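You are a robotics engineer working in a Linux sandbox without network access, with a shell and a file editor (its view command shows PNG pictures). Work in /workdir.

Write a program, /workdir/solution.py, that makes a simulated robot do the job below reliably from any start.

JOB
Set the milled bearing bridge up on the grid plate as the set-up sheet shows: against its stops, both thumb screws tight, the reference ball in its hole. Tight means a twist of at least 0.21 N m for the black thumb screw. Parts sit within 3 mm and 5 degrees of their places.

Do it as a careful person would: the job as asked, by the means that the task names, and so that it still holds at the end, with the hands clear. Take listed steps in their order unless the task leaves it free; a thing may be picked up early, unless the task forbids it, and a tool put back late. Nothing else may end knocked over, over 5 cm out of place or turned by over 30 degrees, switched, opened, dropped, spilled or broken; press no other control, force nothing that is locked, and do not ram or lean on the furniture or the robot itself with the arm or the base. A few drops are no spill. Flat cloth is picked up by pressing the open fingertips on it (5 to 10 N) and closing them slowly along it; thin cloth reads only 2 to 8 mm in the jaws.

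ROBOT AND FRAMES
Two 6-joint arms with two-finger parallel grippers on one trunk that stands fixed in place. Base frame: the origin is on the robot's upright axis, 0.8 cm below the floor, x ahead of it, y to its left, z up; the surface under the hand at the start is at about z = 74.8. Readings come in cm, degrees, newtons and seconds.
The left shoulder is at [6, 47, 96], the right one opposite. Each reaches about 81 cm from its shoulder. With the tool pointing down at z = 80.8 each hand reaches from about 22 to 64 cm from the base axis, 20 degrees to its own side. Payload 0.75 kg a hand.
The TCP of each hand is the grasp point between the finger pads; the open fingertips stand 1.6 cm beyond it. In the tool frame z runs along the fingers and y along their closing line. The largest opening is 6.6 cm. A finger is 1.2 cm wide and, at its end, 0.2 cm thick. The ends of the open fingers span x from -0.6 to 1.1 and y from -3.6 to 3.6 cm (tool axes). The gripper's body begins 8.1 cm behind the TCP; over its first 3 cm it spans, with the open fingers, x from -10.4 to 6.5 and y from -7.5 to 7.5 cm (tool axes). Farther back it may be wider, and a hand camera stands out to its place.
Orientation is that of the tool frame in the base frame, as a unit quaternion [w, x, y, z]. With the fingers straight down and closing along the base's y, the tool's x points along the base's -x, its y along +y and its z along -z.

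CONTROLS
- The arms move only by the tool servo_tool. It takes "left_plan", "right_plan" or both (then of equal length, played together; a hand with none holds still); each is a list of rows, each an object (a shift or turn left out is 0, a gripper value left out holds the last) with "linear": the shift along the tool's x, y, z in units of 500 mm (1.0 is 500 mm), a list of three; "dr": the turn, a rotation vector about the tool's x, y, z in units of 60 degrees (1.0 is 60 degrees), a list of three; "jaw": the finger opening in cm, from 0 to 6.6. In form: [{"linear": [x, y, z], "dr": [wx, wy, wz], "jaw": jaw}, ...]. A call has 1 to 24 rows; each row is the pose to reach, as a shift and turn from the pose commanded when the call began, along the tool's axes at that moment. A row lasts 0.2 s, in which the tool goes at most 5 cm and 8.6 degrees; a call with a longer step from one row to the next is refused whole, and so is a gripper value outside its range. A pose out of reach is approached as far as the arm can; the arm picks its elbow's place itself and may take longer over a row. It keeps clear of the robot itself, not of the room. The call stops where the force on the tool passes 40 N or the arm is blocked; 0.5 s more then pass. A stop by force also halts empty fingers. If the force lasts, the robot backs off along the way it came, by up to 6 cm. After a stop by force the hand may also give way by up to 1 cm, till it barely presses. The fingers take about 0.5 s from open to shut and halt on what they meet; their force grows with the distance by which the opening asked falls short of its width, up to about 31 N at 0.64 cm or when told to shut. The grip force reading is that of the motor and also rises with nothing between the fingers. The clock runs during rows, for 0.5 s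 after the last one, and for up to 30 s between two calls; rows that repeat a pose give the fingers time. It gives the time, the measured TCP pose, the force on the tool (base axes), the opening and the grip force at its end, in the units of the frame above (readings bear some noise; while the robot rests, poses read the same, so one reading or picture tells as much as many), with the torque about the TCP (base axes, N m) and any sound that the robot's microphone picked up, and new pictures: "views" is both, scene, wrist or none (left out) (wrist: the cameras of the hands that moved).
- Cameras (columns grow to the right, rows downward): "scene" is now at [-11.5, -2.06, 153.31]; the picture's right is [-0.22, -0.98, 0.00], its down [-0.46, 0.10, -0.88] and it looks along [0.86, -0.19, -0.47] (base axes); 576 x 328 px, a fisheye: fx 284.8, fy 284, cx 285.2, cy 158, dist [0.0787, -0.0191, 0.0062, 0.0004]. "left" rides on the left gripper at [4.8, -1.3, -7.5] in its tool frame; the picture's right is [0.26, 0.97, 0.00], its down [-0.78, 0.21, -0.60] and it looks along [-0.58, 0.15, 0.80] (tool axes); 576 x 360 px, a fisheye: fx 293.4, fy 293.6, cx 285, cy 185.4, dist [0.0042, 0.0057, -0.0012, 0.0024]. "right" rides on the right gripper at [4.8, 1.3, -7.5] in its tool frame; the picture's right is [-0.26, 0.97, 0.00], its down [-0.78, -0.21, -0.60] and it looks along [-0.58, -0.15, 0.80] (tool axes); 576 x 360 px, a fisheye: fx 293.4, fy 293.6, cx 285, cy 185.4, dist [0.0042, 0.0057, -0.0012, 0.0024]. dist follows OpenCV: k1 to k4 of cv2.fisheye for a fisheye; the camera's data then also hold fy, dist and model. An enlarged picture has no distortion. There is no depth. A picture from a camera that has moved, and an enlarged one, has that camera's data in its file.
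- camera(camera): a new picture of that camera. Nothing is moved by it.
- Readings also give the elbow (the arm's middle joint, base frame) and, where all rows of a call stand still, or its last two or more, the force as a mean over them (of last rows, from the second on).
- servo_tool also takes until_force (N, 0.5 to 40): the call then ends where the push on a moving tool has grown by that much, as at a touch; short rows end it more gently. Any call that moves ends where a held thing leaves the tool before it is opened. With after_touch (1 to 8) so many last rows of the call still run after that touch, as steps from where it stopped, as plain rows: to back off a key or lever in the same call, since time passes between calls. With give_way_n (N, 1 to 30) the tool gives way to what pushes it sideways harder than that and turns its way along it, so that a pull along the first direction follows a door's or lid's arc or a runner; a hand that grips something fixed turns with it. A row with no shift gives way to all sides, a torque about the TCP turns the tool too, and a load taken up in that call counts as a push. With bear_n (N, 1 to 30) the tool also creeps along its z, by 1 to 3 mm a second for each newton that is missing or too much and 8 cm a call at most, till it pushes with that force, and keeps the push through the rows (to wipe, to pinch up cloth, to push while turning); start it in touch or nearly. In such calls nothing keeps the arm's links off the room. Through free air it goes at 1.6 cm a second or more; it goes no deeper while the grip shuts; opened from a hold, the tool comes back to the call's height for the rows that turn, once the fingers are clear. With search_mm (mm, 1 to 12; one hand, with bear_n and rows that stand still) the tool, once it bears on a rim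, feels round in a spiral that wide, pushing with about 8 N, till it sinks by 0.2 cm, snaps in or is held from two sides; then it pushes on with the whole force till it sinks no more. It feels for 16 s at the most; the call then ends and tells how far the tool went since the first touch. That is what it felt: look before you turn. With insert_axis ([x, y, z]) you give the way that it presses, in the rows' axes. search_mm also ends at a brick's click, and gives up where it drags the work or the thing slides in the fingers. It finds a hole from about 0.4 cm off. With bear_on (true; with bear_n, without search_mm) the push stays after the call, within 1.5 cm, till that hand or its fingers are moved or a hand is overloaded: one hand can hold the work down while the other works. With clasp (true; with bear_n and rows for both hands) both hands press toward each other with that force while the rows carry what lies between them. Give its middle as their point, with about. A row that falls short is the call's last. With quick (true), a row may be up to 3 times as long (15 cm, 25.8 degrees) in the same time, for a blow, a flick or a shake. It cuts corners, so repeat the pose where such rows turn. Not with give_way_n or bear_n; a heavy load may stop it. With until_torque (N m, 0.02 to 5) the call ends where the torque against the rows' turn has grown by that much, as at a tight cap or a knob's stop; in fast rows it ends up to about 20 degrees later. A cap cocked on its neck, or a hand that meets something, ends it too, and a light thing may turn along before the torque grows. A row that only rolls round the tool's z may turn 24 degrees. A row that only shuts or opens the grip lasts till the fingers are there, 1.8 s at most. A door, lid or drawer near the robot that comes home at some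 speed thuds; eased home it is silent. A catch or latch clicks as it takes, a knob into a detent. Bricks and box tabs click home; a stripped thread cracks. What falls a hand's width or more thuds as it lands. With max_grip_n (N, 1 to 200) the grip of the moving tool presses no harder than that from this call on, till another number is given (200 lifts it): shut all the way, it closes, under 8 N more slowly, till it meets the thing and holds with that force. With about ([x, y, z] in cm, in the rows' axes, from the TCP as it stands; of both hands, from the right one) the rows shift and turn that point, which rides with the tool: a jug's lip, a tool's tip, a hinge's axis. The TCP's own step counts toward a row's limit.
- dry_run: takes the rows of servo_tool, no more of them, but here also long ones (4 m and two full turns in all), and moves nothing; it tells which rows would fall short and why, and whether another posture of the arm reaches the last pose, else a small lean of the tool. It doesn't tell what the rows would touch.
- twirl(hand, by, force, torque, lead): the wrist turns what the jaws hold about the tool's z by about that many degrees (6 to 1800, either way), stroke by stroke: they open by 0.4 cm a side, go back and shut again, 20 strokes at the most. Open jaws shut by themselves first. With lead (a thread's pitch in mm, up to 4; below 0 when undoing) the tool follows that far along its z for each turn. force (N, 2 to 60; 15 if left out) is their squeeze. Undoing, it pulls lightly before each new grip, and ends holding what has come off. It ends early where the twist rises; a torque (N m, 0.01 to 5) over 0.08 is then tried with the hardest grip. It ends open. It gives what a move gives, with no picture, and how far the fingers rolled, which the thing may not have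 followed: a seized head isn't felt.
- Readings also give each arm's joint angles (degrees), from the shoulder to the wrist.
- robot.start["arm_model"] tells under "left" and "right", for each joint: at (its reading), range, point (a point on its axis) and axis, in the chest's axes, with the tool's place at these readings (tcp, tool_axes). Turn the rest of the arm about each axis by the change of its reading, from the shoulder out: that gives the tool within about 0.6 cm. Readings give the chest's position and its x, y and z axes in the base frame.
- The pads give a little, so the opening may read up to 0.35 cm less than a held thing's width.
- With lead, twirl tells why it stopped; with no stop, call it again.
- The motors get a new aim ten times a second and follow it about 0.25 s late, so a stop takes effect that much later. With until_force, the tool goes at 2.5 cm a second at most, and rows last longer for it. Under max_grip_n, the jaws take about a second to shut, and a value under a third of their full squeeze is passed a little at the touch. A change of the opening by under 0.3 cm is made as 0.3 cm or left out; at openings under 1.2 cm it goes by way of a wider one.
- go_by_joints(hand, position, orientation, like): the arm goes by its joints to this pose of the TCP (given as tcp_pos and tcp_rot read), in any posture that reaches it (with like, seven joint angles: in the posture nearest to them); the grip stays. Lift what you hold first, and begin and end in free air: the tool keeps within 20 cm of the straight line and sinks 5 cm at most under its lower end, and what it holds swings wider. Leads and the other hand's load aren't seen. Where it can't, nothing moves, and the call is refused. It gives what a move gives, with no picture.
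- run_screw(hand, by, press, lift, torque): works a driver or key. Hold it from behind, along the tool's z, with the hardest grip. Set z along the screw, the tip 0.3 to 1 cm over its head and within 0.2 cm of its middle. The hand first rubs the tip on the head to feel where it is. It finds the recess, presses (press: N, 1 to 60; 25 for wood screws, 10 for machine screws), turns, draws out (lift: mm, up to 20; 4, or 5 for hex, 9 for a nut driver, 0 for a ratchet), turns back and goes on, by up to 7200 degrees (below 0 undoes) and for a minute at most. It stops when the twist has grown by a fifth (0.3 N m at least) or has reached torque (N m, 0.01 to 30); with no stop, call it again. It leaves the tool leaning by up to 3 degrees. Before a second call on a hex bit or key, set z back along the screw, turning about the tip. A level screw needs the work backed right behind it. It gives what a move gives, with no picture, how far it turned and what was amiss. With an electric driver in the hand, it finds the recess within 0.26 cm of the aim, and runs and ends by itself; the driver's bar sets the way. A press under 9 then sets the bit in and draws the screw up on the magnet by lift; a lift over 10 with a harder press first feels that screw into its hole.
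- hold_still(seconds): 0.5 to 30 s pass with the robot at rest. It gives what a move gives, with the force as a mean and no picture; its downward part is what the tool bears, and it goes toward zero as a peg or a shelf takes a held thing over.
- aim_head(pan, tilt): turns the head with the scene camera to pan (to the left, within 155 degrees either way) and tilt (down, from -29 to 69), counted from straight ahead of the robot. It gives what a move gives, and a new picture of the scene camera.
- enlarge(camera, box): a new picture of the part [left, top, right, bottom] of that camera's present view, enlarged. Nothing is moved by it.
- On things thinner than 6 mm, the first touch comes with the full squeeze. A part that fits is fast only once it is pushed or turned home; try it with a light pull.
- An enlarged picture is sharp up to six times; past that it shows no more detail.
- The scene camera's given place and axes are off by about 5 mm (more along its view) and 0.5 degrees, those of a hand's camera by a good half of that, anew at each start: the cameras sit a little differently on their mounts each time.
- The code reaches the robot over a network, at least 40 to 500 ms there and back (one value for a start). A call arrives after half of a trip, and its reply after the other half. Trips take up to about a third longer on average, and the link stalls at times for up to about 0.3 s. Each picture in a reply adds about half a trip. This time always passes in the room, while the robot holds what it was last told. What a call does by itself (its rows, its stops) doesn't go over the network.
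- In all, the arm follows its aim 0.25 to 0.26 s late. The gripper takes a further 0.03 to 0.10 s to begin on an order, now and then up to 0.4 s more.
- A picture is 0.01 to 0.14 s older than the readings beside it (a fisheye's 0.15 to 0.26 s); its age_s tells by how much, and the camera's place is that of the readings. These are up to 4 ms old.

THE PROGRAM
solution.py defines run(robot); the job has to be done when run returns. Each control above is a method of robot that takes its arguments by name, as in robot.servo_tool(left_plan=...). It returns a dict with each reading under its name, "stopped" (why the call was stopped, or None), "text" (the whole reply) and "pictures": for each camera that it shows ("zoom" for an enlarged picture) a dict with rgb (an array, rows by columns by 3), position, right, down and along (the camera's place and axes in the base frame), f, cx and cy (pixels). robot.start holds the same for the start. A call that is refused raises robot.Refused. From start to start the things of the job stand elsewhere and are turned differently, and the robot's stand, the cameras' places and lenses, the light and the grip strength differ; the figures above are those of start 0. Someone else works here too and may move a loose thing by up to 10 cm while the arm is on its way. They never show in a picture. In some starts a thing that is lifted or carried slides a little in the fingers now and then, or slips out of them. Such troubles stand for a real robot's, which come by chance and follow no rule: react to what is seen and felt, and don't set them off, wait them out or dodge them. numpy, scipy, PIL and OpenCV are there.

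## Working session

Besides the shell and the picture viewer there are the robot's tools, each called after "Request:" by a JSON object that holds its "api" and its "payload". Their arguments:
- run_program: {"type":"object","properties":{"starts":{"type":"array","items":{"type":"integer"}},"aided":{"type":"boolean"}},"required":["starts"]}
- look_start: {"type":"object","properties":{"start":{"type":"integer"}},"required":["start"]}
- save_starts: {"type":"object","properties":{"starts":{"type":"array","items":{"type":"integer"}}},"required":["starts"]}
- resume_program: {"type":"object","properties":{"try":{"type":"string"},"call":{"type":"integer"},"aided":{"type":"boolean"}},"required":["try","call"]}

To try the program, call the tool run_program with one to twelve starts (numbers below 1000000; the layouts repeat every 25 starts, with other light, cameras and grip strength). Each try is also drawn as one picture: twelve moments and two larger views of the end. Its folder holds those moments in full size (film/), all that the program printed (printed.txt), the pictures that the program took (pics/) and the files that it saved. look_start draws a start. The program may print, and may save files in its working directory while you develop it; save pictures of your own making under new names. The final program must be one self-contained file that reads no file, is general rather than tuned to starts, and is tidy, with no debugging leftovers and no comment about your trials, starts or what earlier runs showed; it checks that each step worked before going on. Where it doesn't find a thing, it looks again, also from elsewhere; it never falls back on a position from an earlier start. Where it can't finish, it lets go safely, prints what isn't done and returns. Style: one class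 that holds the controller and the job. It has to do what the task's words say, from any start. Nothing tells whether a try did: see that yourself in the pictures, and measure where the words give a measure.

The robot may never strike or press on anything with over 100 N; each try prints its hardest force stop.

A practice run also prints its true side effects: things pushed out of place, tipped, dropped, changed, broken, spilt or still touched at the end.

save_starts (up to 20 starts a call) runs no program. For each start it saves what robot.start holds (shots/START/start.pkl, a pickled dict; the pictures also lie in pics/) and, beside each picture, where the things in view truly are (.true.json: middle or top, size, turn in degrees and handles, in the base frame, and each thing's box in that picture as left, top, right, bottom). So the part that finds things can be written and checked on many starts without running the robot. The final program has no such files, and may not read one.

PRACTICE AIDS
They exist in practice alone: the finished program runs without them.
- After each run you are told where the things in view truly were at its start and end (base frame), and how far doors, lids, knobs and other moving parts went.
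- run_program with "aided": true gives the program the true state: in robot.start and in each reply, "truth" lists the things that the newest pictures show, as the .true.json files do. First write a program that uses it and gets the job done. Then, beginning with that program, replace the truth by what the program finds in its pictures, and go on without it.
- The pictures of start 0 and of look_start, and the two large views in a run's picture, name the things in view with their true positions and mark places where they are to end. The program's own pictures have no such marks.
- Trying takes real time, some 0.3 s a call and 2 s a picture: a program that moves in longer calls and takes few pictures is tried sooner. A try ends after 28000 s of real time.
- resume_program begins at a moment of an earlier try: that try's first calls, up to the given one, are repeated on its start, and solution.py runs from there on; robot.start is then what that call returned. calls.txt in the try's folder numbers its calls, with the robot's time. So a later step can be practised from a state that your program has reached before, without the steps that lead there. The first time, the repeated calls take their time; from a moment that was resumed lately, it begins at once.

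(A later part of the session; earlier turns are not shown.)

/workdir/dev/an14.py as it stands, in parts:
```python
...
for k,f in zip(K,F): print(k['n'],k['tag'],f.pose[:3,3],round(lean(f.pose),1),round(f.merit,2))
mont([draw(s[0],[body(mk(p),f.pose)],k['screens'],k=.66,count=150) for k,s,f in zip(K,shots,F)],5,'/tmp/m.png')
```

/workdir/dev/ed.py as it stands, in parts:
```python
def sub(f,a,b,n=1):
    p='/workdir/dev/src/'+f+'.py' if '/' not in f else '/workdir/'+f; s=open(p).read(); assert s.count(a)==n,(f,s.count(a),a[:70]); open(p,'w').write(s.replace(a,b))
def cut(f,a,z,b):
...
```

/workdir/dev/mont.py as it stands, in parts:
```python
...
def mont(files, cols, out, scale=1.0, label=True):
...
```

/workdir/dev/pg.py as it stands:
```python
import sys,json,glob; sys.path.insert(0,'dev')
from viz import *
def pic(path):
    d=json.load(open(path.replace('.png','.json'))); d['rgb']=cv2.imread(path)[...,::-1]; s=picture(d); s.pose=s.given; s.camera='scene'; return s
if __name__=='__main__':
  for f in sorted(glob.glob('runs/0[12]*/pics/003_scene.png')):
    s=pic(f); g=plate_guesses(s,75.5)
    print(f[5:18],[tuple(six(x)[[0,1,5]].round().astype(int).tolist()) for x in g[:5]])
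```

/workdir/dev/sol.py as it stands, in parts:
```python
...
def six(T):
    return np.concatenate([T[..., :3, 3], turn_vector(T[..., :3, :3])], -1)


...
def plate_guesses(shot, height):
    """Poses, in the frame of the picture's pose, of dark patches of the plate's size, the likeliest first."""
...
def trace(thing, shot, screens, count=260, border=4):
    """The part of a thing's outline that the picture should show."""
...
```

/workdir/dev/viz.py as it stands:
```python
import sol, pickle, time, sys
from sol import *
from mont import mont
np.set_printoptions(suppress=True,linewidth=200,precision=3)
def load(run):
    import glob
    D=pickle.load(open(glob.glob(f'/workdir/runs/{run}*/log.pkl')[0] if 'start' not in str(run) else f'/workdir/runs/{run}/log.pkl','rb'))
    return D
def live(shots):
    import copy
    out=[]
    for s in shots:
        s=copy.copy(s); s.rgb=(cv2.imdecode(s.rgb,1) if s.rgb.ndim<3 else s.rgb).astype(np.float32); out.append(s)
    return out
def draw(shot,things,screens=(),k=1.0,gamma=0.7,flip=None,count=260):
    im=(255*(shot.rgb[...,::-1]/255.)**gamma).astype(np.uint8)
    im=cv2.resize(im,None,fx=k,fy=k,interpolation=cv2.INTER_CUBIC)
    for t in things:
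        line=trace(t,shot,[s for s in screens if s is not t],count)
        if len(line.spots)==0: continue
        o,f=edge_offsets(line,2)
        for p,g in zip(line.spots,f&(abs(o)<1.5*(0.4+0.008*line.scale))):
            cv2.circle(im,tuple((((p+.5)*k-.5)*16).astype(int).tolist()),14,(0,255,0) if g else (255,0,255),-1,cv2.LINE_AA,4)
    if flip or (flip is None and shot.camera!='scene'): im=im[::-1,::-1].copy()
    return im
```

Request:
{"api": "run_program", "payload": {"starts": [12,13,16,17,18,19,21,22,11,7], "aided": true}}

```text
start 12: the program ran to its end; ended at 1451 s after 559 calls; force stops 1, the hardest at 40 N; side effects: none; picture: runs/026_start12/film.png
truly, at the start (base frame, cm): blue support middle [50.5, 32.3, 76.8], turned -81.0 degrees; red stop pin middle [51.2, 28.1, 77.8], turned -81.0 degrees; blue support middle [51.8, 24.0, 76.8], turned -81.0 degrees; red stop pin middle [55.3, 33.0, 77.8], turned -81.0 degrees; blue support middle [55.9, 28.9, 76.8], turned -81.0 degrees; red stop pin middle [56.6, 24.7, 77.8], turned -81.0 degrees; reference ball middle [57.2, 20.6, 78.8], turned -81.0 degrees; milled bearing bridge middle [55.0, -25.1, 76.2], turned -78.0 degrees; yellow clamp middle [63.2, -23.9, 77.9], turned -81.0 degrees; yellow clamp middle [68.6, -23.0, 77.9], turned -81.0 degrees; black thumb screw middle [70.4, -34.2, 78.7], turned -81.0 degrees
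truly, at the end (base frame, cm): red stop pin middle [55.0, 6.5, 78.1], turned -58.0 degrees; blue support middle [56.0, 0.5, 77.0], turned -27.0 degrees; reference ball middle [63.7, 13.9, 77.0], turned -176.0 degrees; milled bearing bridge middle [58.8, -0.4, 80.2], turned -81.0 degrees; yellow clamp middle [58.0, 7.6, 78.1], turned -80.0 degrees; yellow clamp middle [60.4, -8.7, 78.1], turned 101.0 degrees; black thumb screw middle [60.4, -8.0, 80.0], turned -58.0 degrees; black thumb screw middle [58.0, 6.9, 80.0], turned -27.0 degrees
failed 11 ball RuntimeError(RuntimeError('no hand can bring a ball to its place'))

start 13: the program ran to its end; ended at 1168 s after 454 calls; force stops 0; side effects: none; picture: runs/026_start13/film.png
truly, at the start (base frame, cm): blue support middle [49.6, 31.3, 76.2], turned -83.0 degrees; red stop pin middle [50.1, 27.1, 77.2], turned -83.0 degrees; blue support middle [50.6, 22.9, 76.2], turned -83.0 degrees; red stop pin middle [54.3, 31.8, 77.2], turned -83.0 degrees; blue support middle [54.9, 27.7, 76.2], turned -83.0 degrees; red stop pin middle [55.4, 23.5, 77.2], turned -83.0 degrees; reference ball middle [55.9, 19.3, 78.2], turned -83.0 degrees; milled bearing bridge middle [36.4, -18.8, 75.6], turned -45.0 degrees; yellow clamp middle [60.3, -25.3, 77.3], turned -83.0 degrees; yellow clamp middle [65.7, -24.6, 77.3], turned -83.0 degrees; black thumb screw middle [61.7, -36.6, 78.1], turned -83.0 degrees; black thumb screw middle [67.0, -35.9, 78.1], turned -83.0 degrees
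truly, at the end (base frame, cm): red stop pin middle [60.8, -5.9, 77.5], turned -170.0 degrees; red stop pin middle [53.2, 5.2, 77.4], turned -139.0 degrees; blue support middle [53.9, -0.7, 76.4], turned -35.0 degrees; red stop pin middle [59.6, 3.0, 77.4], turned -60.0 degrees; reference ball middle [64.3, -11.6, 78.4], turned -92.0 degrees; milled bearing bridge middle [56.8, -1.8, 79.6], turned -83.0 degrees; yellow clamp middle [56.1, 6.3, 77.5], turned -81.0 degrees; yellow clamp middle [58.0, -10.0, 77.5], turned 99.0 degrees; black thumb screw middle [58.0, -9.3, 79.4], turned -85.0 degrees; black thumb screw middle [56.2, 5.6, 79.4], turned -83.0 degrees; leaflet middle [89.7, -24.0, 87.2], turned -76.0 degrees; set-up sheet middle [85.1, 25.3, 87.2], turned -85.0 degrees

start 16: the program ran to its end; ended at 1183 s after 443 calls; force stops 0; side effects: none; picture: runs/026_start16/film.png
truly, at the start (base frame, cm): blue support middle [46.8, 31.7, 75.5], turned -79.0 degrees; red stop pin middle [47.6, 27.6, 76.5], turned -79.0 degrees; blue support middle [48.4, 23.5, 75.5], turned -79.0 degrees; red stop pin middle [51.5, 32.7, 76.5], turned -79.0 degrees; blue support middle [52.3, 28.5, 75.5], turned -79.0 degrees; red stop pin middle [53.1, 24.4, 76.5], turned -79.0 degrees; reference ball middle [54.0, 20.3, 77.5], turned -79.0 degrees; milled bearing bridge middle [48.5, -29.1, 74.9], turned -65.0 degrees; yellow clamp middle [61.7, -23.9, 76.6], turned -79.0 degrees; yellow clamp middle [67.0, -22.8, 76.6], turned -79.0 degrees; black thumb screw middle [63.9, -35.0, 77.4], turned -79.0 degrees; black thumb screw middle [69.2, -33.9, 77.4], turned -79.0 degrees
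truly, at the end (base frame, cm): red stop pin middle [52.3, 6.1, 76.7], turned -111.0 degrees; red stop pin middle [58.9, 4.3, 76.7], turned 162.0 degrees; red stop pin middle [60.6, -4.6, 76.7], turned -34.0 degrees; reference ball middle [64.7, -9.9, 77.7], turned -164.0 degrees; milled bearing bridge middle [56.3, -0.8, 78.9], turned -79.0 degrees; yellow clamp middle [61.7, -23.9, 76.6], turned -79.0 degrees; yellow clamp middle [63.7, -12.8, 75.5], turned -20.0 degrees; black thumb screw middle [60.0, 8.9, 76.2], turned -172.0 degrees; black thumb screw middle [70.0, -22.9, 75.4], turned -67.0 degrees; leaflet middle [92.7, -13.6, 86.5], turned -77.0 degrees; set-up sheet middle [78.8, 31.6, 86.5], turned -89.0 degrees
failed 2 support RuntimeError(RuntimeError('no hand can bring a support to its place'))
failed 7 clamp RuntimeError(RuntimeError('no hand can bring a clamp to its place'))
failed 8 clamp RuntimeError(RuntimeError('no hand can bring a clamp to its place'))
failed 9 screw RuntimeError(RuntimeError('no hand can bring a screw to its place'))
failed 10 screw RuntimeError(RuntimeError('no hand can bring a screw to its place'))

start 17: the program ran to its end; ended at 2545 s after 1122 calls; force stops 0; side effects: none; picture: runs/026_start17/film.png
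truly, at the start (base frame, cm): blue support middle [51.5, 29.1, 75.8], turned -85.0 degrees; red stop pin middle [51.9, 24.9, 76.7], turned -85.0 degrees; blue support middle [52.2, 20.7, 75.8], turned -85.0 degrees; red stop pin middle [56.3, 29.5, 76.7], turned -85.0 degrees; blue support middle [56.7, 25.3, 75.8], turned -85.0 degrees; red stop pin middle [57.0, 21.1, 76.7], turned -85.0 degrees; reference ball middle [57.4, 16.9, 77.7], turned -85.0 degrees; milled bearing bridge middle [38.0, -22.5, 75.1], turned -74.0 degrees; yellow clamp middle [60.0, -27.9, 76.8], turned -85.0 degrees; yellow clamp middle [65.4, -27.4, 76.8], turned -85.0 degrees; black thumb screw middle [61.0, -39.2, 77.6], turned -85.0 degrees; black thumb screw middle [66.4, -38.7, 77.6], turned -85.0 degrees; set-up sheet middle [78.0, 20.4, 86.8], turned -90.0 degrees
truly, at the end (base frame, cm): blue support middle [53.7, -1.3, 76.3], turned -17.0 degrees; red stop pin middle [61.3, -8.6, 77.0], turned -153.0 degrees; blue support middle [58.1, -8.8, 75.9], turned -82.0 degrees; red stop pin middle [60.5, 0.4, 77.0], turned -40.0 degrees; blue support middle [54.6, -3.1, 75.9], turned -62.0 degrees; reference ball middle [64.6, -14.3, 77.9], turned 72.0 degrees; milled bearing bridge middle [57.6, -4.0, 78.8], turned -85.0 degrees; yellow clamp middle [57.1, 3.9, 77.0], turned -83.0 degrees; yellow clamp middle [58.6, -12.8, 77.4], turned 95.0 degrees; black thumb screw middle [57.1, 3.1, 78.9], turned -16.0 degrees; black thumb screw middle [58.6, -12.2, 79.0], turned 128.0 degrees; leaflet middle [84.7, -29.9, 86.8], turned -102.0 degrees; set-up sheet middle [78.0, 20.4, 86.8], turned -90.0 degrees
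failed 6 bridge RuntimeError(RuntimeError('the right hand did not get down'))
failed 8 clamp RuntimeError(RuntimeError('the right hand did not get down'))

start 18: the program ran to its end; ended at 1006 s after 445 calls; force stops 0; side effects: none; picture: runs/026_start18/film.png
truly, at the start (base frame, cm): blue support middle [51.7, 30.0, 75.4], turned -82.0 degrees; red stop pin middle [52.3, 25.9, 76.4], turned -82.0 degrees; blue support middle [52.8, 21.7, 75.4], turned -82.0 degrees; red stop pin middle [56.4, 30.7, 76.4], turned -82.0 degrees; blue support middle [57.0, 26.5, 75.4], turned -82.0 degrees; red stop pin middle [57.6, 22.3, 76.4], turned -82.0 degrees; reference ball middle [58.1, 18.2, 77.4], turned -82.0 degrees; milled bearing bridge middle [49.4, -27.0, 74.8], turned -39.0 degrees; yellow clamp middle [63.0, -26.4, 76.5], turned -82.0 degrees; yellow clamp middle [68.3, -25.7, 76.5], turned -82.0 degrees; black thumb screw middle [64.5, -37.7, 77.3], turned -82.0 degrees; black thumb screw middle [69.9, -37.0, 77.3], turned -82.0 degrees
truly, at the end (base frame, cm): red stop pin middle [63.1, -7.1, 76.6], turned -31.0 degrees; red stop pin middle [55.6, 4.0, 76.6], turned -150.0 degrees; blue support middle [56.4, -2.0, 75.6], turned -39.0 degrees; red stop pin middle [61.9, 1.8, 76.6], turned -134.0 degrees; reference ball middle [66.9, -12.7, 77.6], turned -170.0 degrees; milled bearing bridge middle [59.0, -3.0, 78.8], turned -82.0 degrees; yellow clamp middle [58.5, 5.1, 76.7], turned -82.0 degrees; yellow clamp middle [61.0, -11.2, 76.7], turned 88.0 degrees; black thumb screw middle [58.6, 4.4, 78.6], turned -94.0 degrees; black thumb screw middle [61.0, -10.4, 78.6], turned -74.0 degrees; leaflet middle [90.1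, -23.5, 86.4], turned -69.0 degrees; set-up sheet middle [82.3, 26.1, 86.4], turned -75.0 degrees

start 19: the program ran to its end; ended at 1367 s after 576 calls; force stops 0; side effects: none; picture: runs/026_start19/film.png
truly, at the start (base frame, cm): blue support middle [50.6, 27.5, 75.3], turned -85.0 degrees; red stop pin middle [51.0, 23.4, 76.2], turned -85.0 degrees; blue support middle [51.3, 19.2, 75.3], turned -85.0 degrees; red stop pin middle [55.4, 27.9, 76.2], turned -85.0 degrees; blue support middle [55.8, 23.8, 75.3], turned -85.0 degrees; red stop pin middle [56.1, 19.6, 76.2], turned -85.0 degrees; reference ball middle [56.5, 15.4, 77.2], turned -85.0 degrees; milled bearing bridge middle [49.5, -38.0, 74.6], turned -60.0 degrees; yellow clamp middle [59.1, -29.4, 76.4], turned -85.0 degrees; yellow clamp middle [64.5, -29.0, 76.4], turned -85.0 degrees; black thumb screw middle [60.1, -40.7, 77.2], turned -85.0 degrees; black thumb screw middle [65.4, -40.3, 77.2], turned -85.0 degrees; set-up sheet middle [78.7, 22.1, 86.3], turned -67.0 degrees
truly, at the end (base frame, cm): red stop pin middle [59.6, -1.1, 76.5], turned -41.0 degrees; red stop pin middle [60.3, -10.1, 76.5], turned -89.0 degrees; blue support middle [53.7, -4.6, 75.5], turned -86.0 degrees; red stop pin middle [53.2, 1.4, 76.5], turned -64.0 degrees; reference ball middle [63.7, -15.8, 77.4], turned -134.0 degrees; milled bearing bridge middle [56.4, -5.9, 78.6], turned -85.0 degrees; yellow clamp middle [56.2, 2.4, 76.6], turned -84.0 degrees; yellow clamp middle [57.5, -14.0, 76.6], turned 95.0 degrees; black thumb screw middle [56.2, 1.6, 78.5], turned -120.0 degrees; black thumb screw middle [56.6, -8.2, 78.5], turned -81.0 degrees; leaflet middle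 [86.3, -32.8, 86.3], turned -82.0 degrees; set-up sheet middle [78.7, 22.1, 86.3], turned -67.0 degrees
failed 10 screw RuntimeError(RuntimeError('a screw was not found'))

start 21: the program ran to its end; ended at 1255 s after 523 calls; force stops 1, the hardest at 40 N; side effects: none; picture: runs/026_start21/film.png
truly, at the start (base frame, cm): blue support middle [44.1, 29.0, 76.6], turned -77.0 degrees; red stop pin middle [45.0, 24.9, 77.5], turned -77.0 degrees; blue support middle [46.0, 20.8, 76.6], turned -77.0 degrees; red stop pin middle [48.8, 30.1, 77.5], turned -77.0 degrees; blue support middle [49.7, 26.0, 76.6], turned -77.0 degrees; red stop pin middle [50.6, 21.9, 77.5], turned -77.0 degrees; reference ball middle [51.6, 17.8, 78.5], turned -77.0 degrees; milled bearing bridge middle [41.7, -24.0, 75.9], turned -84.0 degrees; yellow clamp middle [60.6, -26.1, 77.7], turned -77.0 degrees; yellow clamp middle [65.8, -24.9, 77.7], turned -77.0 degrees; black thumb screw middle [63.1, -37.2, 78.5], turned -77.0 degrees; black thumb screw middle [68.4, -36.0, 78.5], turned -77.0 degrees
truly, at the end (base frame, cm): red stop pin middle [50.4, 3.5, 77.8], turned -107.0 degrees; red stop pin middle [57.0, 1.9, 77.8], turned -132.0 degrees; red stop pin middle [58.9, -6.9, 77.8], turned -68.0 degrees; reference ball middle [63.2, -12.0, 78.7], turned -77.0 degrees; milled bearing bridge middle [54.5, -3.2, 79.9], turned -78.0 degrees; yellow clamp middle [53.1, 4.8, 77.9], turned -79.0 degrees; yellow clamp middle [56.8, -11.2, 77.9], turned 103.0 degrees; black thumb screw middle [62.3, -32.9, 75.3], turned -89.0 degrees; black thumb screw middle [53.3, 4.1, 79.7], turned -70.0 degrees; leaflet middle [82.5, -27.2, 87.6], turned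 -76.0 degrees; set-up sheet middle [74.2, 24.7, 87.6], turned -81.0 degrees
failed 10 screw RuntimeError(RuntimeError('no hand can bring a screw to its place'))

start 22: the program ran to its end; ended at 995 s after 437 calls; force stops 0; side effects: none; picture: runs/026_start22/film.png
truly, at the start (base frame, cm): blue support middle [48.2, 33.5, 76.8], turned -80.0 degrees; red stop pin middle [48.9, 29.3, 77.8], turned -80.0 degrees; blue support middle [49.6, 25.2, 76.8], turned -80.0 degrees; red stop pin middle [52.9, 34.3, 77.8], turned -80.0 degrees; blue support middle [53.6, 30.1, 76.8], turned -80.0 degrees; red stop pin middle [54.4, 26.0, 77.8], turned -80.0 degrees; reference ball middle [55.1, 21.9, 78.8], turned -80.0 degrees; milled bearing bridge middle [43.0, -21.1, 76.2], turned -85.0 degrees; yellow clamp middle [61.8, -22.5, 77.9], turned -80.0 degrees; yellow clamp middle [67.1, -21.6, 77.9], turned -80.0 degrees; black thumb screw middle [63.7, -33.7, 78.7], turned -80.0 degrees; black thumb screw middle [69.0, -32.7, 78.7], turned -80.0 degrees; set-up sheet middle [78.0, 29.0, 87.8], turned -80.0 degrees
truly, at the end (base frame, cm): blue support middle [54.2, 1.7, 77.0], turned -51.0 degrees; red stop pin middle [59.7, 5.7, 78.0], turned 168.0 degrees; red stop pin middle [53.1, 7.6, 78.0], turned -90.0 degrees; reference ball middle [65.1, -8.6, 79.0], turned 179.0 degrees; milled bearing bridge middle [56.9, 0.7, 80.2], turned -80.0 degrees; yellow clamp middle [56.0, 8.9, 78.1], turned -80.0 degrees; yellow clamp middle [58.8, -7.3, 78.1], turned 100.0 degrees; black thumb screw middle [56.1, 8.1, 80.0], turned 7.0 degrees; black thumb screw middle [58.7, -6.6, 80.0], turned -44.0 degrees; leaflet middle [84.4,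 -25.4, 87.8], turned -74.0 degrees; set-up sheet middle [78.0, 29.0, 87.8], turned -80.0 degrees

start 11: the program ran to its end; ended at 33 s after 28 calls; force stops 0; side effects: none; picture: runs/026_start11/film.png
truly, at the start (base frame, cm): blue support middle [54.6, -48.9, 76.5], turned -134.0 degrees; red stop pin middle [51.7, -51.9, 77.5], turned -134.0 degrees; reference ball middle [49.2, -61.3, 78.5], turned -134.0 degrees; milled bearing bridge middle [8.4, -73.2, 75.9], turned -158.0 degrees; yellow clamp middle [17.1, -92.5, 77.6], turned -134.0 degrees; yellow clamp middle [20.9, -96.3, 77.6], turned -134.0 degrees; black thumb screw middle [9.1, -100.7, 78.4], turned -134.0 degrees; black thumb screw middle [13.0, -104.4, 78.4], turned -134.0 degrees; leaflet middle [40.2, -112.2, 87.5], turned -137.0 degrees
truly, at the end (base frame, cm): blue support middle [54.6, -48.9, 76.5], turned -134.0 degrees; red stop pin middle [51.7, -51.9, 77.5], turned -134.0 degrees; blue support middle [48.7, -54.9, 76.5], turned -134.0 degrees; red stop pin middle [58.0, -52.3, 77.5], turned -134.0 degrees; blue support middle [55.1, -55.3, 76.5], turned -134.0 degrees; red stop pin middle [52.2, -58.3, 77.5], turned -134.0 degrees; reference ball middle [49.2, -61.3, 78.5], turned -134.0 degrees; milled bearing bridge middle [8.4, -73.2, 75.9], turned -158.0 degrees; yellow clamp middle [17.1, -92.5, 77.6], turned -134.0 degrees; yellow clamp middle [20.9, -96.3, 77.6], turned -134.0 degrees; black thumb screw middle [13.0, -104.4, 78.4], turned -134.0 degrees
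rview
    shot=super().overview(points)
  File "solution.py", line 1019, in overview
    return self.zoom(self.scene, points)
           ~~~~~~~~~^^^^^^^^^^^^^^^^^^^^
  File "solution.py", line 888, in zoom
    spots = pixels(view, points)
  File "solution.py", line 341, in pixels
    P = at(inverse(shot.pose if pose is None else pose), points)
                   ^^^^^^^^^
AttributeError: 'NoneType' object has no attribute 'pose'

failed 8 clamp     ~~~~~~~~~~~~~^^^^^^^^^
  File "solution.py", line 1574, in overview
    shot=super().overview(points)
  File "solution.py", line 1019, in overview
    return self.zoom(self.scene, points)
           ~~~~~~~~~^^^^^^^^^^^^^^^^^^^^
  File "solution.py", line 888, in zoom
    spots = pixels(view, points)
  File "solution.py", line 341, in pixels
    P = at(inverse(shot.pose if pose is None else pose), points)
                   ^^^^^^^^^
AttributeError: 'NoneType' object has no attribute 'pose'

failed 9 screw     ~~~~~~~~~~~~~^^^^^^^^^
  File "solution.py", line 1574, in overview
    shot=super().overview(points)
  File "solution.py", line 1019, in overview
    return self.zoom(self.scene, points)
           ~~~~~~~~~^^^^^^^^^^^^^^^^^^^^
  File "solution.py", line 888, in zoom
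    spots = pixels(view, points)
  File "solution.py", line 341, in pixels
    P = at(inverse(shot.pose if pose is None else pose), points)
                   ^^^^^^^^^
AttributeError: 'NoneType' object has no attribute 'pose'

failed 10 screw     ~~~~~~~~~~~~~^^^^^^^^^
  File "solution.py", line 1574, in overview
    shot=super().overview(points)
  File "solution.py", line 1019, in overview
    return self.zoom(self.scene, points)
           ~~~~~~~~~^^^^^^^^^^^^^^^^^^^^
  File "solution.py", line 888, in zoom
    spots = pixels(view, points)
  File "solution.py", line 341, in pixels
    P = at(inverse(shot.pose if pose is None else pose), points)
                   ^^^^^^^^^
AttributeError: 'NoneType' object has no attribute 'pose'

failed 11 ball     ~~~~~~~~~~~~~^^^^^^^^^
  File "solution.py", line 1574, in overview
    shot=super().overview(points)
  File "solution.py", line 1019, in overview
    return self.zoom(self.scene, points)
           ~~~~~~~~~^^^^^^^^^^^^^^^^^^^^
  File "solution.py", line 888, in zoom
    spots = pixels(view, points)
  File "solution.py", line 341, in pixels
    P = at(inverse(shot.pose if pose is None else pose), points)
                   ^^^^^^^^^
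AttributeError: 'NoneType' object has no attribute 'pose'

start 7: the program ran to its end; ended at 1211 s after 573 calls; force stops 0; side effects: none; picture: runs/026_start7/film.png
truly, at the start (base frame, cm): blue support middle [56.6, 23.6, 76.7], turned -87.0 degrees; red stop pin middle [56.9, 19.4, 77.6], turned -87.0 degrees; blue support middle [57.1, 15.2, 76.7], turned -87.0 degrees; red stop pin middle [61.4, 23.9, 77.6], turned -87.0 degrees; blue support middle [61.7, 19.7, 76.7], turned -87.0 degrees; red stop pin middle [61.9, 15.5, 77.6], turned -87.0 degrees; reference ball middle [62.1, 11.3, 78.7], turned -87.0 degrees; milled bearing bridge middle [51.0, -37.5, 76.0], turned -71.0 degrees; yellow clamp middle [63.6, -33.5, 77.8], turned -87.0 degrees; yellow clamp middle [69.0, -33.2, 77.8], turned -87.0 degrees
truly, at the end (base frame, cm): red stop pin middle [64.8, -5.3, 77.9], turned -151.0 degrees; red stop pin middle [65.3, -14.3, 77.9], turned -86.0 degrees; blue support middle [58.9, -8.6, 76.9], turned -128.0 degrees; red stop pin middle [59.4, 14.8, 76.8], turned -92.0 degrees; reference ball middle [68.6, -20.1, 78.9], turned -135.0 degrees; milled bearing bridge middle [61.5, -10.0, 80.0], turned -87.0 degrees; yellow clamp middle [62.5, -18.1, 78.0], turned 91.0 degrees; yellow clamp middle [61.4, -1.7, 78.0], turned -88.0 degrees; black thumb screw middle [61.5, -2.5, 79.9], turned -121.0 degrees; black thumb screw middle [62.4, -17.4, 79.9], turned -56.0 degrees; leaflet middle [92.0, -33.6, 87.7], turned -74.0 degrees; set-up sheet middle [87.5, 20.2, 87.7], turned -86.0 degrees
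failed 5 pin RuntimeError(RuntimeError('no hand can bring a pin to its place'))
```

```bash
cd /workdir; head -12 runs/026_start11/printed.txt | tail -4; cat > dev/dr.py <<'E'
# compact story of each drop
import sys,re,glob
for f in sorted(glob.glob('runs/%s/trace.txt'%sys.argv[1])):
    on=False; out=[]; last=None
    for l in open(f):
        l=re.sub(r'np.float64|array|RuntimeError: ','',l.strip()); l=re.sub(r'\s+',' ',l).replace('[ ','[').replace(' ]',']')
        if 'DROP' in l or 'left the tool' in l and 'TROUBLE' in l: on=True; out.append('\n'+f.split('/')[1][9:]+' '+l[:45]); continue
        if not on:
            if 'TROUBLE' in l: out.append('\n'+f.split('/')[1][9:]+' -- '+l[:80])
            continue
        s=None
        if l.startswith('TRUE'): s='T'+' '.join(x for x in re.findall(r'\(\((\[.*?\]\), .*?)\)',l) if not re.search(r'\), [0-4]\.0,',x)).replace(',','').replace(')','')
        elif 'confirm' in l: s='c'+l[-4:].lstrip('0')
        elif 'TAKE' in l: m=re.search(r'TAKE \w+ (\w)\w+ tilt (\d+).*(\[.*\])',l); s='%s TAKE%s%s%s'%(l.split()[0],m[1].upper(),m[2],'('+' '.join(m[3][1:-1].split()[:3])+')')
        elif 'PUT' in l: s='PUT('+' '.join(l.split('[')[1].split()[:3])+')'
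        elif 'TROUBLE' in l and 'dropped' not in l: s='!'+l.split('TROUBLE ')[1][4:34]
        elif 'LAY' in l: s='LAY'
        elif l.startswith(('CHECKPOINT','FAILED')): s=l[:4]; on=False
        if s and s!=last: out.append(s); last=s
    print(*[x[:int(sys.argv[2]) if len(sys.argv)>2 else 600] for x in ' '.join(out).split('\n') if x],sep='\n')
E
python3 dev/dr.py '026*'
```

```text
    raise RuntimeError("the grid plate was not found")
RuntimeError: the grid plate was not found

failed 0 support     ~~~~~~~~~~~~~^^^^^^^^^

12 #72 DROP support [-25.4 -3.4 4.9] gap 0.0 T[-4.2 -0.6 1.8] 0 66 [-25.2 -4.  1.6] 0 0 [-29.4 0.8 1.6] 0 0 c.92 #82 TAKEL38(-25.4 -3.4 -0.2) PUT(-1.5 -6. 0.) #98 TAKER38(-1.5 -6. 0.) PUT(4.5 0. 0.) CHEC 
12 -- #201 TROUBLE the right arm was stopped: stopped in row 7 (right hand): the force 
12 #418 DROP screw [35. 5.4 11.8] gap 0.0 T[35.2 -0.4 3.5] 0 0 [35.2 5.  3.5] 0 0 c.78 #427 TAKER30(35.1 5.7 3.3) PUT(-1.5 -6. 3.3) #444 TAKEL30(-1.6 -6. 3.2) PUT(-7.5 0. 4.2) CHEC 
12 #478 TROUBLE the right arm was stopped: stopp T[35.3 -0.4 3.5] 0 -3 [-7.4 -0.6 4.8] 0 54 c.82 #487 TAKER30(35.2 0.2 3.4) PUT(7.5 0. 4.2) CHEC 
12 #520 DROP ball [-21.7 2.2 7.5] gap 0.0 T[-13.4 6.1 1.8] 120 -95 c.65 c.70 !and can bring a ball to its pl FAIL
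13 #73 DROP support [-33.8 -3.4 7.5] gap 0.0 T[-34.8 -13.3 -1.3] 90 -10 [-5.1 -0.6 0.3] 0 -97 [-30.2 0.4 0.1] 0 1 c.80 #82 TAKEL90(-34.6 -12.7 -1.2) PUT(-20.2 -15.6 -1.2) #96 TAKER45(-19.7 -15.4 -1.3) PUT(4.5 0. 0.) CHEC 
13 #230 DROP bridge [3. -1.9 8.2] gap 0.0 T[0.7 -7.  1.5] 0 21 c.80 #240 TAKER30(1.2 -6.3 -0.1) PUT(-0. -0.5 2.) CHEC 
13 #328 DROP clamp [11.9 -4.2 8.5] gap 0.0 T[-8.8 -0.7 1.4] 0 2 [10.9 -4.2 1.3] 5 68 c.88 #338 TAKER30(10.5 -6. 0.1) PUT(10.5 0. 0.) CHEC 
13 #407 DROP ball [-21.1 1.4 7.1] gap 0.0 T[-21.9 0.4 2.1] 0 0 c.86 #417 TAKEL18(-21.2 1.5 -0.4) PUT(-7.5 -6. 0.) #432 TAKER38(-7.4 -5.9 -0.1) PUT(10.5 6. 0.) CHEC
16 #56 DROP support [-27.5 -2. 9.7] gap 0.0 T[-26.3 -1.  0.6] 90 -63 [-26.1 -3.3 0.2] 0 0 [-30.2 1.5 0.2] 0 0 c.72 #66 TAKEL30(-25.4 -3.4 -0.3) PUT(-4.5 0. 0.) 
16 #74 DROP support [-4.5 0.1 7.7] gap 0.0 T[-26.3 -1.  0.6] 90 -63 [-5.1 0.2 0.4] 0 -45 [-30.2 1.5 0.2] 0 0 c.97 CHEC 
16 -- #125 TROUBLE no hand can bring a support to its place 
16 -- #128 TROUBLE no hand can bring a support to its place 
16 -- #130 TROUBLE no hand can bring a support to its place 
16 -- #132 TROUBLE no hand can bring a support to its place 
16 -- #134 TROUBLE no hand can bring a support to its place 
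16 -- #136 TROUBLE no hand can bring a support to its place 
16 -- #138 TROUBLE no hand can bring a support to its place 
16 -- #140 TROUBLE no hand can bring a support to its place 
16 -- #142 TROUBLE no hand can bring a support to its place 
16 -- #144 TROUBLE no hand can bring a support to its place 
16 -- #146 TROUBLE no hand can bring a support to its place 
16 -- #148 TROUBLE no hand can bring a support to its place 
16 -- #150 TROUBLE no hand can bring a support to its place 
16 -- #152 TROUBLE no hand can bring a support to its place 
16 #225 DROP pin [-29.4 -3.3 7.] gap 0.0 T[-30.3 -3.3 1.2] 1 2 [-5.1 3.2 1.4] 0 -119 [3.8 3.2 1.4] 0 49 c.96 #235 TAKEL18(-29.6 -3.4 -0.3) PUT(-7.5 -3. 0.) CHEC 
16 -- #285 TROUBLE the clamp is not where it was expected 
16 #305 DROP clamp [13.7 2. 12.9] gap 0.0 T[23.  0.6 1.3] 0 0 [12.5 4.7 0.2] 90 59 c.64 c.28 c.77 !and can bring a clamp to its p FAIL 
16 -- #342 TROUBLE no hand can bring a clamp to its place 
16 -- #342 TROUBLE no hand can bring a clamp to its place 
16 -- #342 TROUBLE no hand can bring a clamp to its place 
16 -- #342 TROUBLE no hand can bring a clamp to its place 
16 -- #342 TROUBLE no hand can bring a clamp to its place 
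16 -- #342 TROUBLE no hand can bring a clamp to its place 
16 -- #342 TROUBLE no hand can bring a clamp to its place 
16 -- #342 TROUBLE no hand can bring a clamp to its place 
16 -- #342 TROUBLE no hand can bring a clamp to its place 
16 -- #342 TROUBLE no hand can bring a clamp to its place 
16 -- #342 TROUBLE no hand can bring a clamp to its place 
16 -- #342 TROUBLE no hand can bring a clamp to its place 
16 -- #342 TROUBLE no hand can bring a clamp to its place 
16 -- #342 TROUBLE no hand can bring a clamp to its place 
16 #351 DROP screw [24.8 5.5 14.8] gap 0.0 T[34.3 0.6 2.1] 0 0 [23.6 8.9 0.1] 103 12 c.31 c.00 c.79 #359 TAKER45(35. 0.2 3.4) PUT(-7.5 0. 4.2) 
16 #367 DROP screw [9. 0.5 13.6] gap 0.0 T[-9.5 5.3 0.9] 79 -93 [23.6 8.9 0.1] 103 12 c.71 !and can bring a screw to its p FAIL 
16 -- #403 TROUBLE no hand can bring a screw to its place 
16 -- #403 TROUBLE no hand can bring a screw to its place 
16 -- #403 TROUBLE no hand can bring a screw to its place 
16 -- #403 TROUBLE no hand can bring a screw to its place 
16 -- #403 TROUBLE no hand can bring a screw to its place 
16 -- #403 TROUBLE no hand can bring a screw to its place 
16 -- #403 TROUBLE no hand can bring a screw to its place 
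16 -- #403 TROUBLE no hand can bring a screw to its place 
16 -- #403 TROUBLE no hand can bring a screw to its place 
16 -- #403 TROUBLE no hand can bring a screw to its place 
16 -- #403 TROUBLE no hand can bring a screw to its place 
16 -- #403 TROUBLE no hand can bring a screw to its place 
16 -- #403 TROUBLE no hand can bring a screw to its place 
16 -- #403 TROUBLE no hand can bring a screw to its place 
16 #413 DROP ball [-4.4 -6. 7.5] gap 0.0 T[-5.2 -5.8 2.4] 0 -55 c.87 #423 TAKER38(-4.5 -5.8 -0.2) PUT(10.5 6. 0.) CHEC
17 #118 DROP support [-6.1 -1.6 12.5] gap 0.0 T[-6.4 -0.9 1.7] 0 57 [4.4 0.6 0.6] 0 11 [-4.7 0.5 0.6] 0 44 c.94 #128 TAKEL45(-6.3 -1.4 1.1) PUT(-1.5 -3. 0.) CHEC 
17 -- #291 TROUBLE the bridge is not where it was expected 
17 -- #380 TROUBLE the bridge is not where it was expected 
17 -- #507 TROUBLE the right hand did not get down 
17 -- #572 TROUBLE the right hand did not get down 
17 #619 DROP clamp [22.6 -0. 6.8] gap 0.0 T[23.7 1.  1.5] 0 0 [23.5 6.4 1.5] 0 1 c.84 #628 TAKER18(21.5 0.2 -0.1) PUT(-1.5 -6. 0.) #656 TAKEL38(-1.4 -6.2 0.1) PUT(-10.5 0. 0.) CHEC 
17 -- #756 TROUBLE the right hand did not get down 
17 #946 TROUBLE the right arm was stopped: stopp T[-7.6 0.5 3.6] 0 70 [34.9 6.5 2.3] 0 -2 c.81 #955 TAKER18(35.1 5.6 3.4) 
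17 #961 TROUBLE the right arm was stopped: stopp T[-7.6 0.5 3.6] 0 70 [34.9 6.5 2.3] 0 -8 c.77 #970 TAKER38(35.1 5.7 3.3) PUT(7.5 0. 4.2) #990 TAKER38(7.9 0.3 4.7) PUT(7.5 0. 4.2) #1010 TAKER38(7.8 0.4 4.7) PUT(7.5 0. 4.2) #1028 TAKER38(7.9 0.1 4.7) PUT(7.5 0. 4.2) #1047 TAKER38(7.9 0.2 4.6) PUT(7.5 0. 4.2) CHEC 
17 #1078 DROP ball [-21.9 1.8 9.9] gap 0.0 T[-18.7 0.5 0.4] 116 88 c.47 c.62 c.78 #1088 TAKEL128(-20.7 0.7 1.1) PUT(-2.4 -16. -1.2) #1102 TAKER38(-2.3 -16. -1.3) PUT(10.5 6. 0.) CHEC
18 #122 DROP support [-29.7 1.3 8.2] gap 0.0 T[5.  0.4 1.2] 0 23 [-4.  0.5 1.2] 0 -73 [-29.2 1.8 1.] 0 0 c.91 #131 TAKEL45(-29.7 1.3 -0.3) PUT(-1.5 -3. 0.) CHEC 
18 #174 DROP pin [-29.2 -3.2 7.] gap 0.0 T[-29.1 -3.  2.] 3 6 [-33.4 1.9 2.] 0 0 [-4.  3.4 2.2] 0 -53 c.95 #183 TAKEL38(-29.6 -3.3 -0.5) PUT(-4.5 -6. 0.) #200 TAKER38(-4.5 -6. -0.) PUT(4.5 3. 0.) CHEC 
18 #398 DROP ball [-21.5 1.6 9.8] gap 0.0 T[-21.7 2.  3.1] 18 2 c.81 #408 TAKEL38(-21.4 1.5 -0.1) PUT(-4.5 -6. 0.) #425 TAKER38(-4.5 -5.9 -0.) PUT(10.5 6. 0.) CHEC
19 -- #91 TROUBLE the right hand did not get down 
19 #125 DROP support [-5.9 -1.2 11.2] gap 0.0 T[4.6 1.4 0.6] 0 17 [-4.4 1.4 0.6] 0 -90 [-7.6 2.7 0.9] 91 -3 c.85 #135 TAKEL128(-7.7 0.9 0.9) PUT(-0.4 -16. -1.2) #152 TAKER45(-0.1 -15.8 -1.3) PUT(-1.5 -3. 0.) CHEC 
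19 #367 DROP clamp [23.6 5.4 7.5] gap 0.0 T[-8.1 1.3 1.7] 0 0 [23.7 7.1 1.5] 0 -1 c.82 #376 TAKER30(21.4 5.6 0.1) PUT(10.5 -6. 0.) #396 TAKER30(10.5 -6. 0.) PUT(10.5 0. 0.) CHEC 
19 #422 DROP screw [2.5 -0. 14.7] gap 0.0 T[35.  1.8 2.3] 0 0 [2.4 0.9 3.6] 11 4 c.77 #432 TAKER45(34.9 0.1 3.6) PUT(-7.5 0. 4.2) CHEC 
19 -- #457 TROUBLE the screw is not where it was expected 
19 -- #495 TROUBLE a screw was not found 
19 -- #533 TROUBLE a screw was not found
21 #71 DROP support [-4.6 -6. 4.8] gap 0.0 T[-4.  0.3 0.] 0 53 [-4.1 -5.7 0.] 0 23 [-29.1 1.8 -0.2] 0 0 c.98 #81 TAKER38(-4.6 -6. 0.) !right arm was stopped: stopped #89 TAKER30(-4.6 -6.1 0.) PUT(4.5 0. 0.) CHEC 
21 #140 DROP pin [-24.2 3.4 12.] gap 0.0 T[-29.1 -3.1 0.7] 0 0 [-23.  6.4 -1.1] 111 27 [-24.9 1.7 0.7] 0 0 c.70 #150 TAKEL38(-24.1 8.3 -1.5) !pin is not where it was expect T[-29.1 -3.1 0.7] 0 0 [-23.  6.4 -1.1] 111 27 [-24.9 1.7 0.7] 0 0 c.87 #162 TAKEL128(-23.3 4.8 -0.1) PUT(-18.7 -16.7 -1.4) #177 TAKEL52(-18.6 -16.8 -1.4) PUT(-4.5 3. 0.) CHEC 
21 #245 DROP pin [-29.6 -3. 6.1] gap 0.0 T[-29.1 -3.  0.7] 3 11 [-4.  3.3 1.] 0 -55 [5.  3.2 1.] 0 9 c.97 #255 TAKEL18(-29.6 -3.3 -0.4) PUT(-7.5 -3. 0.) #271 TAKEL18(-8. -3.5 1.) PUT(-7.5 -3. 0.) CHEC 
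21 #406 DROP screw [31.2 0.7 14.5] gap 0.0 T[31.1 0.6 -1.5] 79 -12 [35.5 5.8 1.7] 0 0 c.81 #415 TAKER38(35. 5.7 3.4) PUT(-7.5 0. 4.2) 
21 #423 DROP screw [35.2 5.5 12.2] gap 0.0 T[31.1 0.6 -1.5] 79 -12 [35.5 5.7 1.7] 0 -43 c.82 #432 TAKER45(35. 5.6 3.3) PUT(-7.5 0. 4.2) CHEC 
21 -- #452 TROUBLE no hand can bring a screw to its place 
21 -- #455 TROUBLE no hand can bring a screw to its place 
21 -- #457 TROUBLE no hand can bring a screw to its place 
21 -- #459 TROUBLE no hand can bring a screw to its place 
21 -- #461 TROUBLE no hand can bring a screw to its place 
21 -- #463 TROUBLE no hand can bring a screw to its place 
21 -- #465 TROUBLE no hand can bring a screw to its place 
21 -- #467 TROUBLE no hand can bring a screw to its place 
21 -- #469 TROUBLE no hand can bring a screw to its place 
21 -- #471 TROUBLE no hand can bring a screw to its place 
21 -- #473 TROUBLE no hand can bring a screw to its place 
21 -- #475 TROUBLE no hand can bring a screw to its place 
21 -- #477 TROUBLE no hand can bring a screw to its place 
21 -- #479 TROUBLE no hand can bring a screw to its place
22 #55 DROP support [-29.6 1.6 10.5] gap 0.0 T[-33.9 -2.9 1.2] 0 0 [-25.5 -2.9 1.2] 0 0 [-29.6 1.9 1.2] 0 -2 c.97 #65 TAKEL38(-29.7 1.5 -0.3) PUT(-4.5 0. 0.) CHEC 
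22 #260 DROP clamp [13.6 -3. 8.3] gap 0.0 T[-8.2 0.6 2.5] 0 0 [17.  4.7 1.4] 90 27 c.09 c.12 c.00 c.36 c.47 c.50 #288 TAKER128(21.6 -0.4 1.6) PUT(18.4 -18.2 -1.) #302 TAKER38(19.2 -18.8 -1.) !clamp is not where it was expe T[-8.2 0.6 2.5] 0 0 [25.  -15.2 -0.] 90 -88 c.72 #315 TAKER38(26.4 -13.8 -1.) PUT(10.5 0. 0.) CHEC 
22 #345 DROP screw [34.8 -0.1 12.] gap 0.0 T[35.  1.1 3.1] 0 7 [34.9 6.5 3.1] 0 0 c.83 #355 TAKER52(35.1 0.1 3.3) PUT(-7.5 0. 4.2) CHEC
7 #56 DROP support [-25.4 -3.3 4.7] gap 0.0 T[-34.2 -3.1 0.8] 0 0 [-25.8 -3.  0.8] 0 0 [-30.  1.7 0.8] 0 0 c.95 #66 TAKEL30(-25.4 -3.2 -0.3) PUT(-10.5 -6. 0.) #81 TAKER45(-10.6 -6. -0.1) PUT(-4.5 0. 0.) CHEC 
7 #288 DROP pin [-24.4 1.5 13.2] gap 0.0 T[-4.9 3.3 2.] 0 -63 [4.1 3.2 2.] 0 1 [-25.3 -0.8 0.9] 90 -5 c.91 !and can bring a pin to its pla FAIL 
7 #335 DROP bridge [28.6 -12. 4.6] gap 0.0 T[26.4 -12.7 0.1] 0 15 c.83 #344 TAKER38(26.7 -12.8 -2.1) PUT(-0. -0.5 2.) #367 TAKER38(-0.1 -0.6 2.) PUT(-0. -0.5 2.) #395 TAKER38(-0.1 -0.7 2.) PUT(-0. -0.5 2.) CHEC 
7 #504 DROP screw [34.8 5.5 11.8] gap 0.0 T[-7.9 0.2 4.] 0 -34 [34.5 5.8 2.7] 0 2 c.81 #513 TAKER38(35. 5.7 3.3) PUT(7.5 0. 4.2) CHEC
```

```bash
cd /workdir && awk '/#118 DROP/,/#300 TAKE/' runs/026_start17/trace.txt | grep -E "TAKE|PUT|fit|TROUBLE|jaws|CHECK" | grep -v "find" | head -44 | cut -c1-150; cat runs/026_start11/calls.txt | tr '\n' ' '; ls runs/026_start11/pics/*.png | wc -l; python3 - <<'E'
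import sys; sys.path.insert(0,'/workdir/dev')
from pg import *
fs=sorted(glob.glob('runs/026_start11/pics/*.png'))[3:]
ims=[]
for f in fs[:14]:
    im=cv2.imread(f); 
    if 'scene' in f:
        s=pic(f); g=plate_guesses(s,76); print(f[-13:],[tuple(six(x)[[0,1,5]].round().astype(int).tolist()) for x in g[:5]])
    im=cv2.resize(im,(400,300)); cv2.putText(im,f[-13:],(3,14),0,0.5,(0,0,255),1); ims.append(im)
mont(ims,5,'/tmp/m.png')
E
```

```text
#118 TROUBLE RuntimeError: dropped
  #119 jaws 3.0 [-0.03 -0.02 -0.06] gap 2.99 F [6. 6. 3.]
   fit[14] confirm support pose [-6.28 -1.38  1.13] d [-0.06 -1.25  1.42] [ 0.7 -0.6 -0.6] merit 0.94
#128 TAKE support left tilt 45 width 1.6 cost 1.5 [-6.3 -1.4  1.1  0.5 -0.2 -2.5]
   fit[15] spot support pose [-5.25 -1.65  1.1 ] d [ 1.03 -0.26 -0.03] [-0.   0.2  0.1] merit 0.26
   fit[16] spot support pose [-4.52 -0.15  0.09] d [ 1.75  1.19 -1.04] [ 5.7 -2.   2.9] merit 0.76
  #133 jaws 0 [-0.01 -0.02 -0.06] gap 1.45 F [6. 3. 0.]
#134 PUT support [-1.5 -3.   0.   0.   0.   0. ]
   fit[17] hand support pose [-1.32 -2.91  2.66] d [ 0.11  0.06 -0.1 ] [-2.9  2.2 -0.2] merit 0.93
  #148 jaws 3.0 [-0.08 -0.04 -0.07] gap 3.04 F [-3. -2. -1.]
   fit[18] spot support pose [-1.49 -3.01 -0.01] d [ 0.01 -0.01 -0.01] [ 0.2 -0.1  0. ] merit 0.76
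CHECKPOINT 2 call 150 t 349.7
#150 TAKE pin left tilt 45 width 1.2 cost 1.5 [-33.8   1.5  -0.3   0.    0.    3.7]
   fit[19] spot pin pose [-33.78   1.4   -0.33] d [ 0.06 -0.07 -0.02] [-0.1  0.3 -0.2] merit 0.95
  #156 jaws 0 [-0.01 -0.02 -0.01] gap 1.01 F [ 1. -1.  0.]
#157 PUT pin [-4.5  3.   0.   0.   0.   0. ]
   fit[20] hand pin pose [-4.52  3.01  2.55] d [-0.05 -0.07  0.02] [ 0.3  0.4 -0.1] merit 0.94
  #168 jaws 2.6 [-0.05 -0.   -0.04] gap 2.64 F [ 4.  6. -1.]
   fit[21] spot pin pose [-4.5   2.97 -0.04] d [ 0.01 -0.02 -0.04] [-0.5  0.4  0.2] merit 0.96
CHECKPOINT 3 call 170 t 396.7
#170 TAKE pin left tilt 30 width 1.2 cost 0.8 [-29.6  -3.3  -0.3   0.    0.   -1.9]
   fit[22] spot pin pose [-29.64  -3.33  -0.33] d [-0.02  0.01 -0.03] [-0.2 -0.2 -0.2] merit 0.94
  #176 jaws 0 [-0.02  0.07  0.01] gap 1.04 F [1. 1. 2.]
#177 PUT pin [-7.5 -6.   0.   0.   0.   0. ]
   fit[23] hand pin pose [-7.51 -6.07  2.66] d [0.04 0.01 0.06] [-0.6  0.4 -0.1] merit 0.96
  #184 jaws 2.6 [ 0.   -0.   -0.03] gap 2.55 F [-4. -3.  0.]
   fit[24] spot pin pose [-7.45 -5.97 -0.02] d [ 0.04  0.03 -0.02] [ 0.1 -0.1 -0. ] merit 0.98
#186 TAKE pin right tilt 38 width 1.2 cost 1.1 [-7.5 -6.  -0.   0.1 -0.1 -0. ]
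   fit[25] spot pin pose [-7.57 -5.97 -0.01] d [-0.11  0.    0.01] [-0.   0.2 -0.1] merit 0.98
  #196 jaws 0 [-0.1  -0.04  0.04] gap 1.07 F [-4.  5.  0.]
#197 PUT pin [4.5 3.  0.  0.  0.  0. ]
   fit[26] hand pin pose [4.63 3.1  2.57] d [ 0.    0.06 -0.1 ] [2.2 1.2 0.1] merit 0.96
  #208 jaws 2.6 [ 0.01 -0.02 -0.02] gap 2.55 F [ 2. -6. -0.]
   fit[27] spot pin pose [4.46 3.03 0.02] d [-0.03  0.03  0.02] [ 0.   0.1 -0.2] merit 0.97
CHECKPOINT 4 call 210 t 488.1
#210 TAKE pin left tilt 30 width 1.2 cost 0.8 [-25.4   1.5  -0.3   0.    0.   -3.5]
   fit[28] spot pin pose [-25.38   1.45  -0.35] d [ 0.05 -0.02 -0.04] [-0.1  0.2  0. ] merit 0.95
  #219 jaws 0 [0.02 0.06 0.07] gap 1.07 F [2. 4. 0.]
#220 PUT pin [-7.5 -3.   0.   0.   0.   0. ]
   fit[29] hand pin pose [-7.57 -3.15  2.5 ] d [-0.01  0.02  0.09] [ 0.2 -0.2 -0.1] merit 0.95
  #227 jaws 2.6 [ 0.07  0.04 -0.  ] gap 2.55 F [ 8.  8. -1.]
   fit[30] spot pin pose [-7.46 -2.96 -0.05] d [ 0.04  0.04 -0.05] [ 0.1 -0.   0.1] merit 0.98
CHECKPOINT 5 call 229 t 530.8
#229 TAKE bridge right tilt 38 width 4.4 cost 1.1 [ 16.4 -21.2  -2.1   0.    0.   11.5]
1 2.3 s go_by_joints 2 4.3 s go_by_joints 3 6.0 s go_by_joints 4 7.5 s aim_head 5 9.4 s aim_head 6 9.8 s enlarge 7 9.9 s enlarge 8 12.5 s aim_head 9 12.8 s enlarge 10 13.0 s enlarge 11 15.5 s aim_head 12 15.9 s enlarge 13 16.0 s enlarge 14 19.0 s aim_head 15 19.3 s enlarge 16 19.4 s enlarge 17 21.5 s aim_head 18 23.4 s aim_head 19 23.7 s enlarge 20 23.8 s enlarge 21 26.0 s aim_head 22 26.3 s enlarge 23 26.5 s enlarge 24 29.0 s aim_head 25 29.4 s enlarge 26 29.5 s enlarge 27 32.5 s aim_head 28 32.9 s enlarge 28
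005_scene.png [(7, -56, 115), (9, 56, 55)]
006_scene.png [(8, -54, 120), (23, -84, -110)]
009_scene.png [(10, 55, 65), (22, 86, -80), (20, -17, -125)]
012_scene.png [(9, -52, 120), (29, -77, 150)]
015_scene.png [(10, 55, 70), (30, 79, -100)]
018_scene.png [(9, -59, 110), (9, 58, 60), (17, -91, -110)]
```

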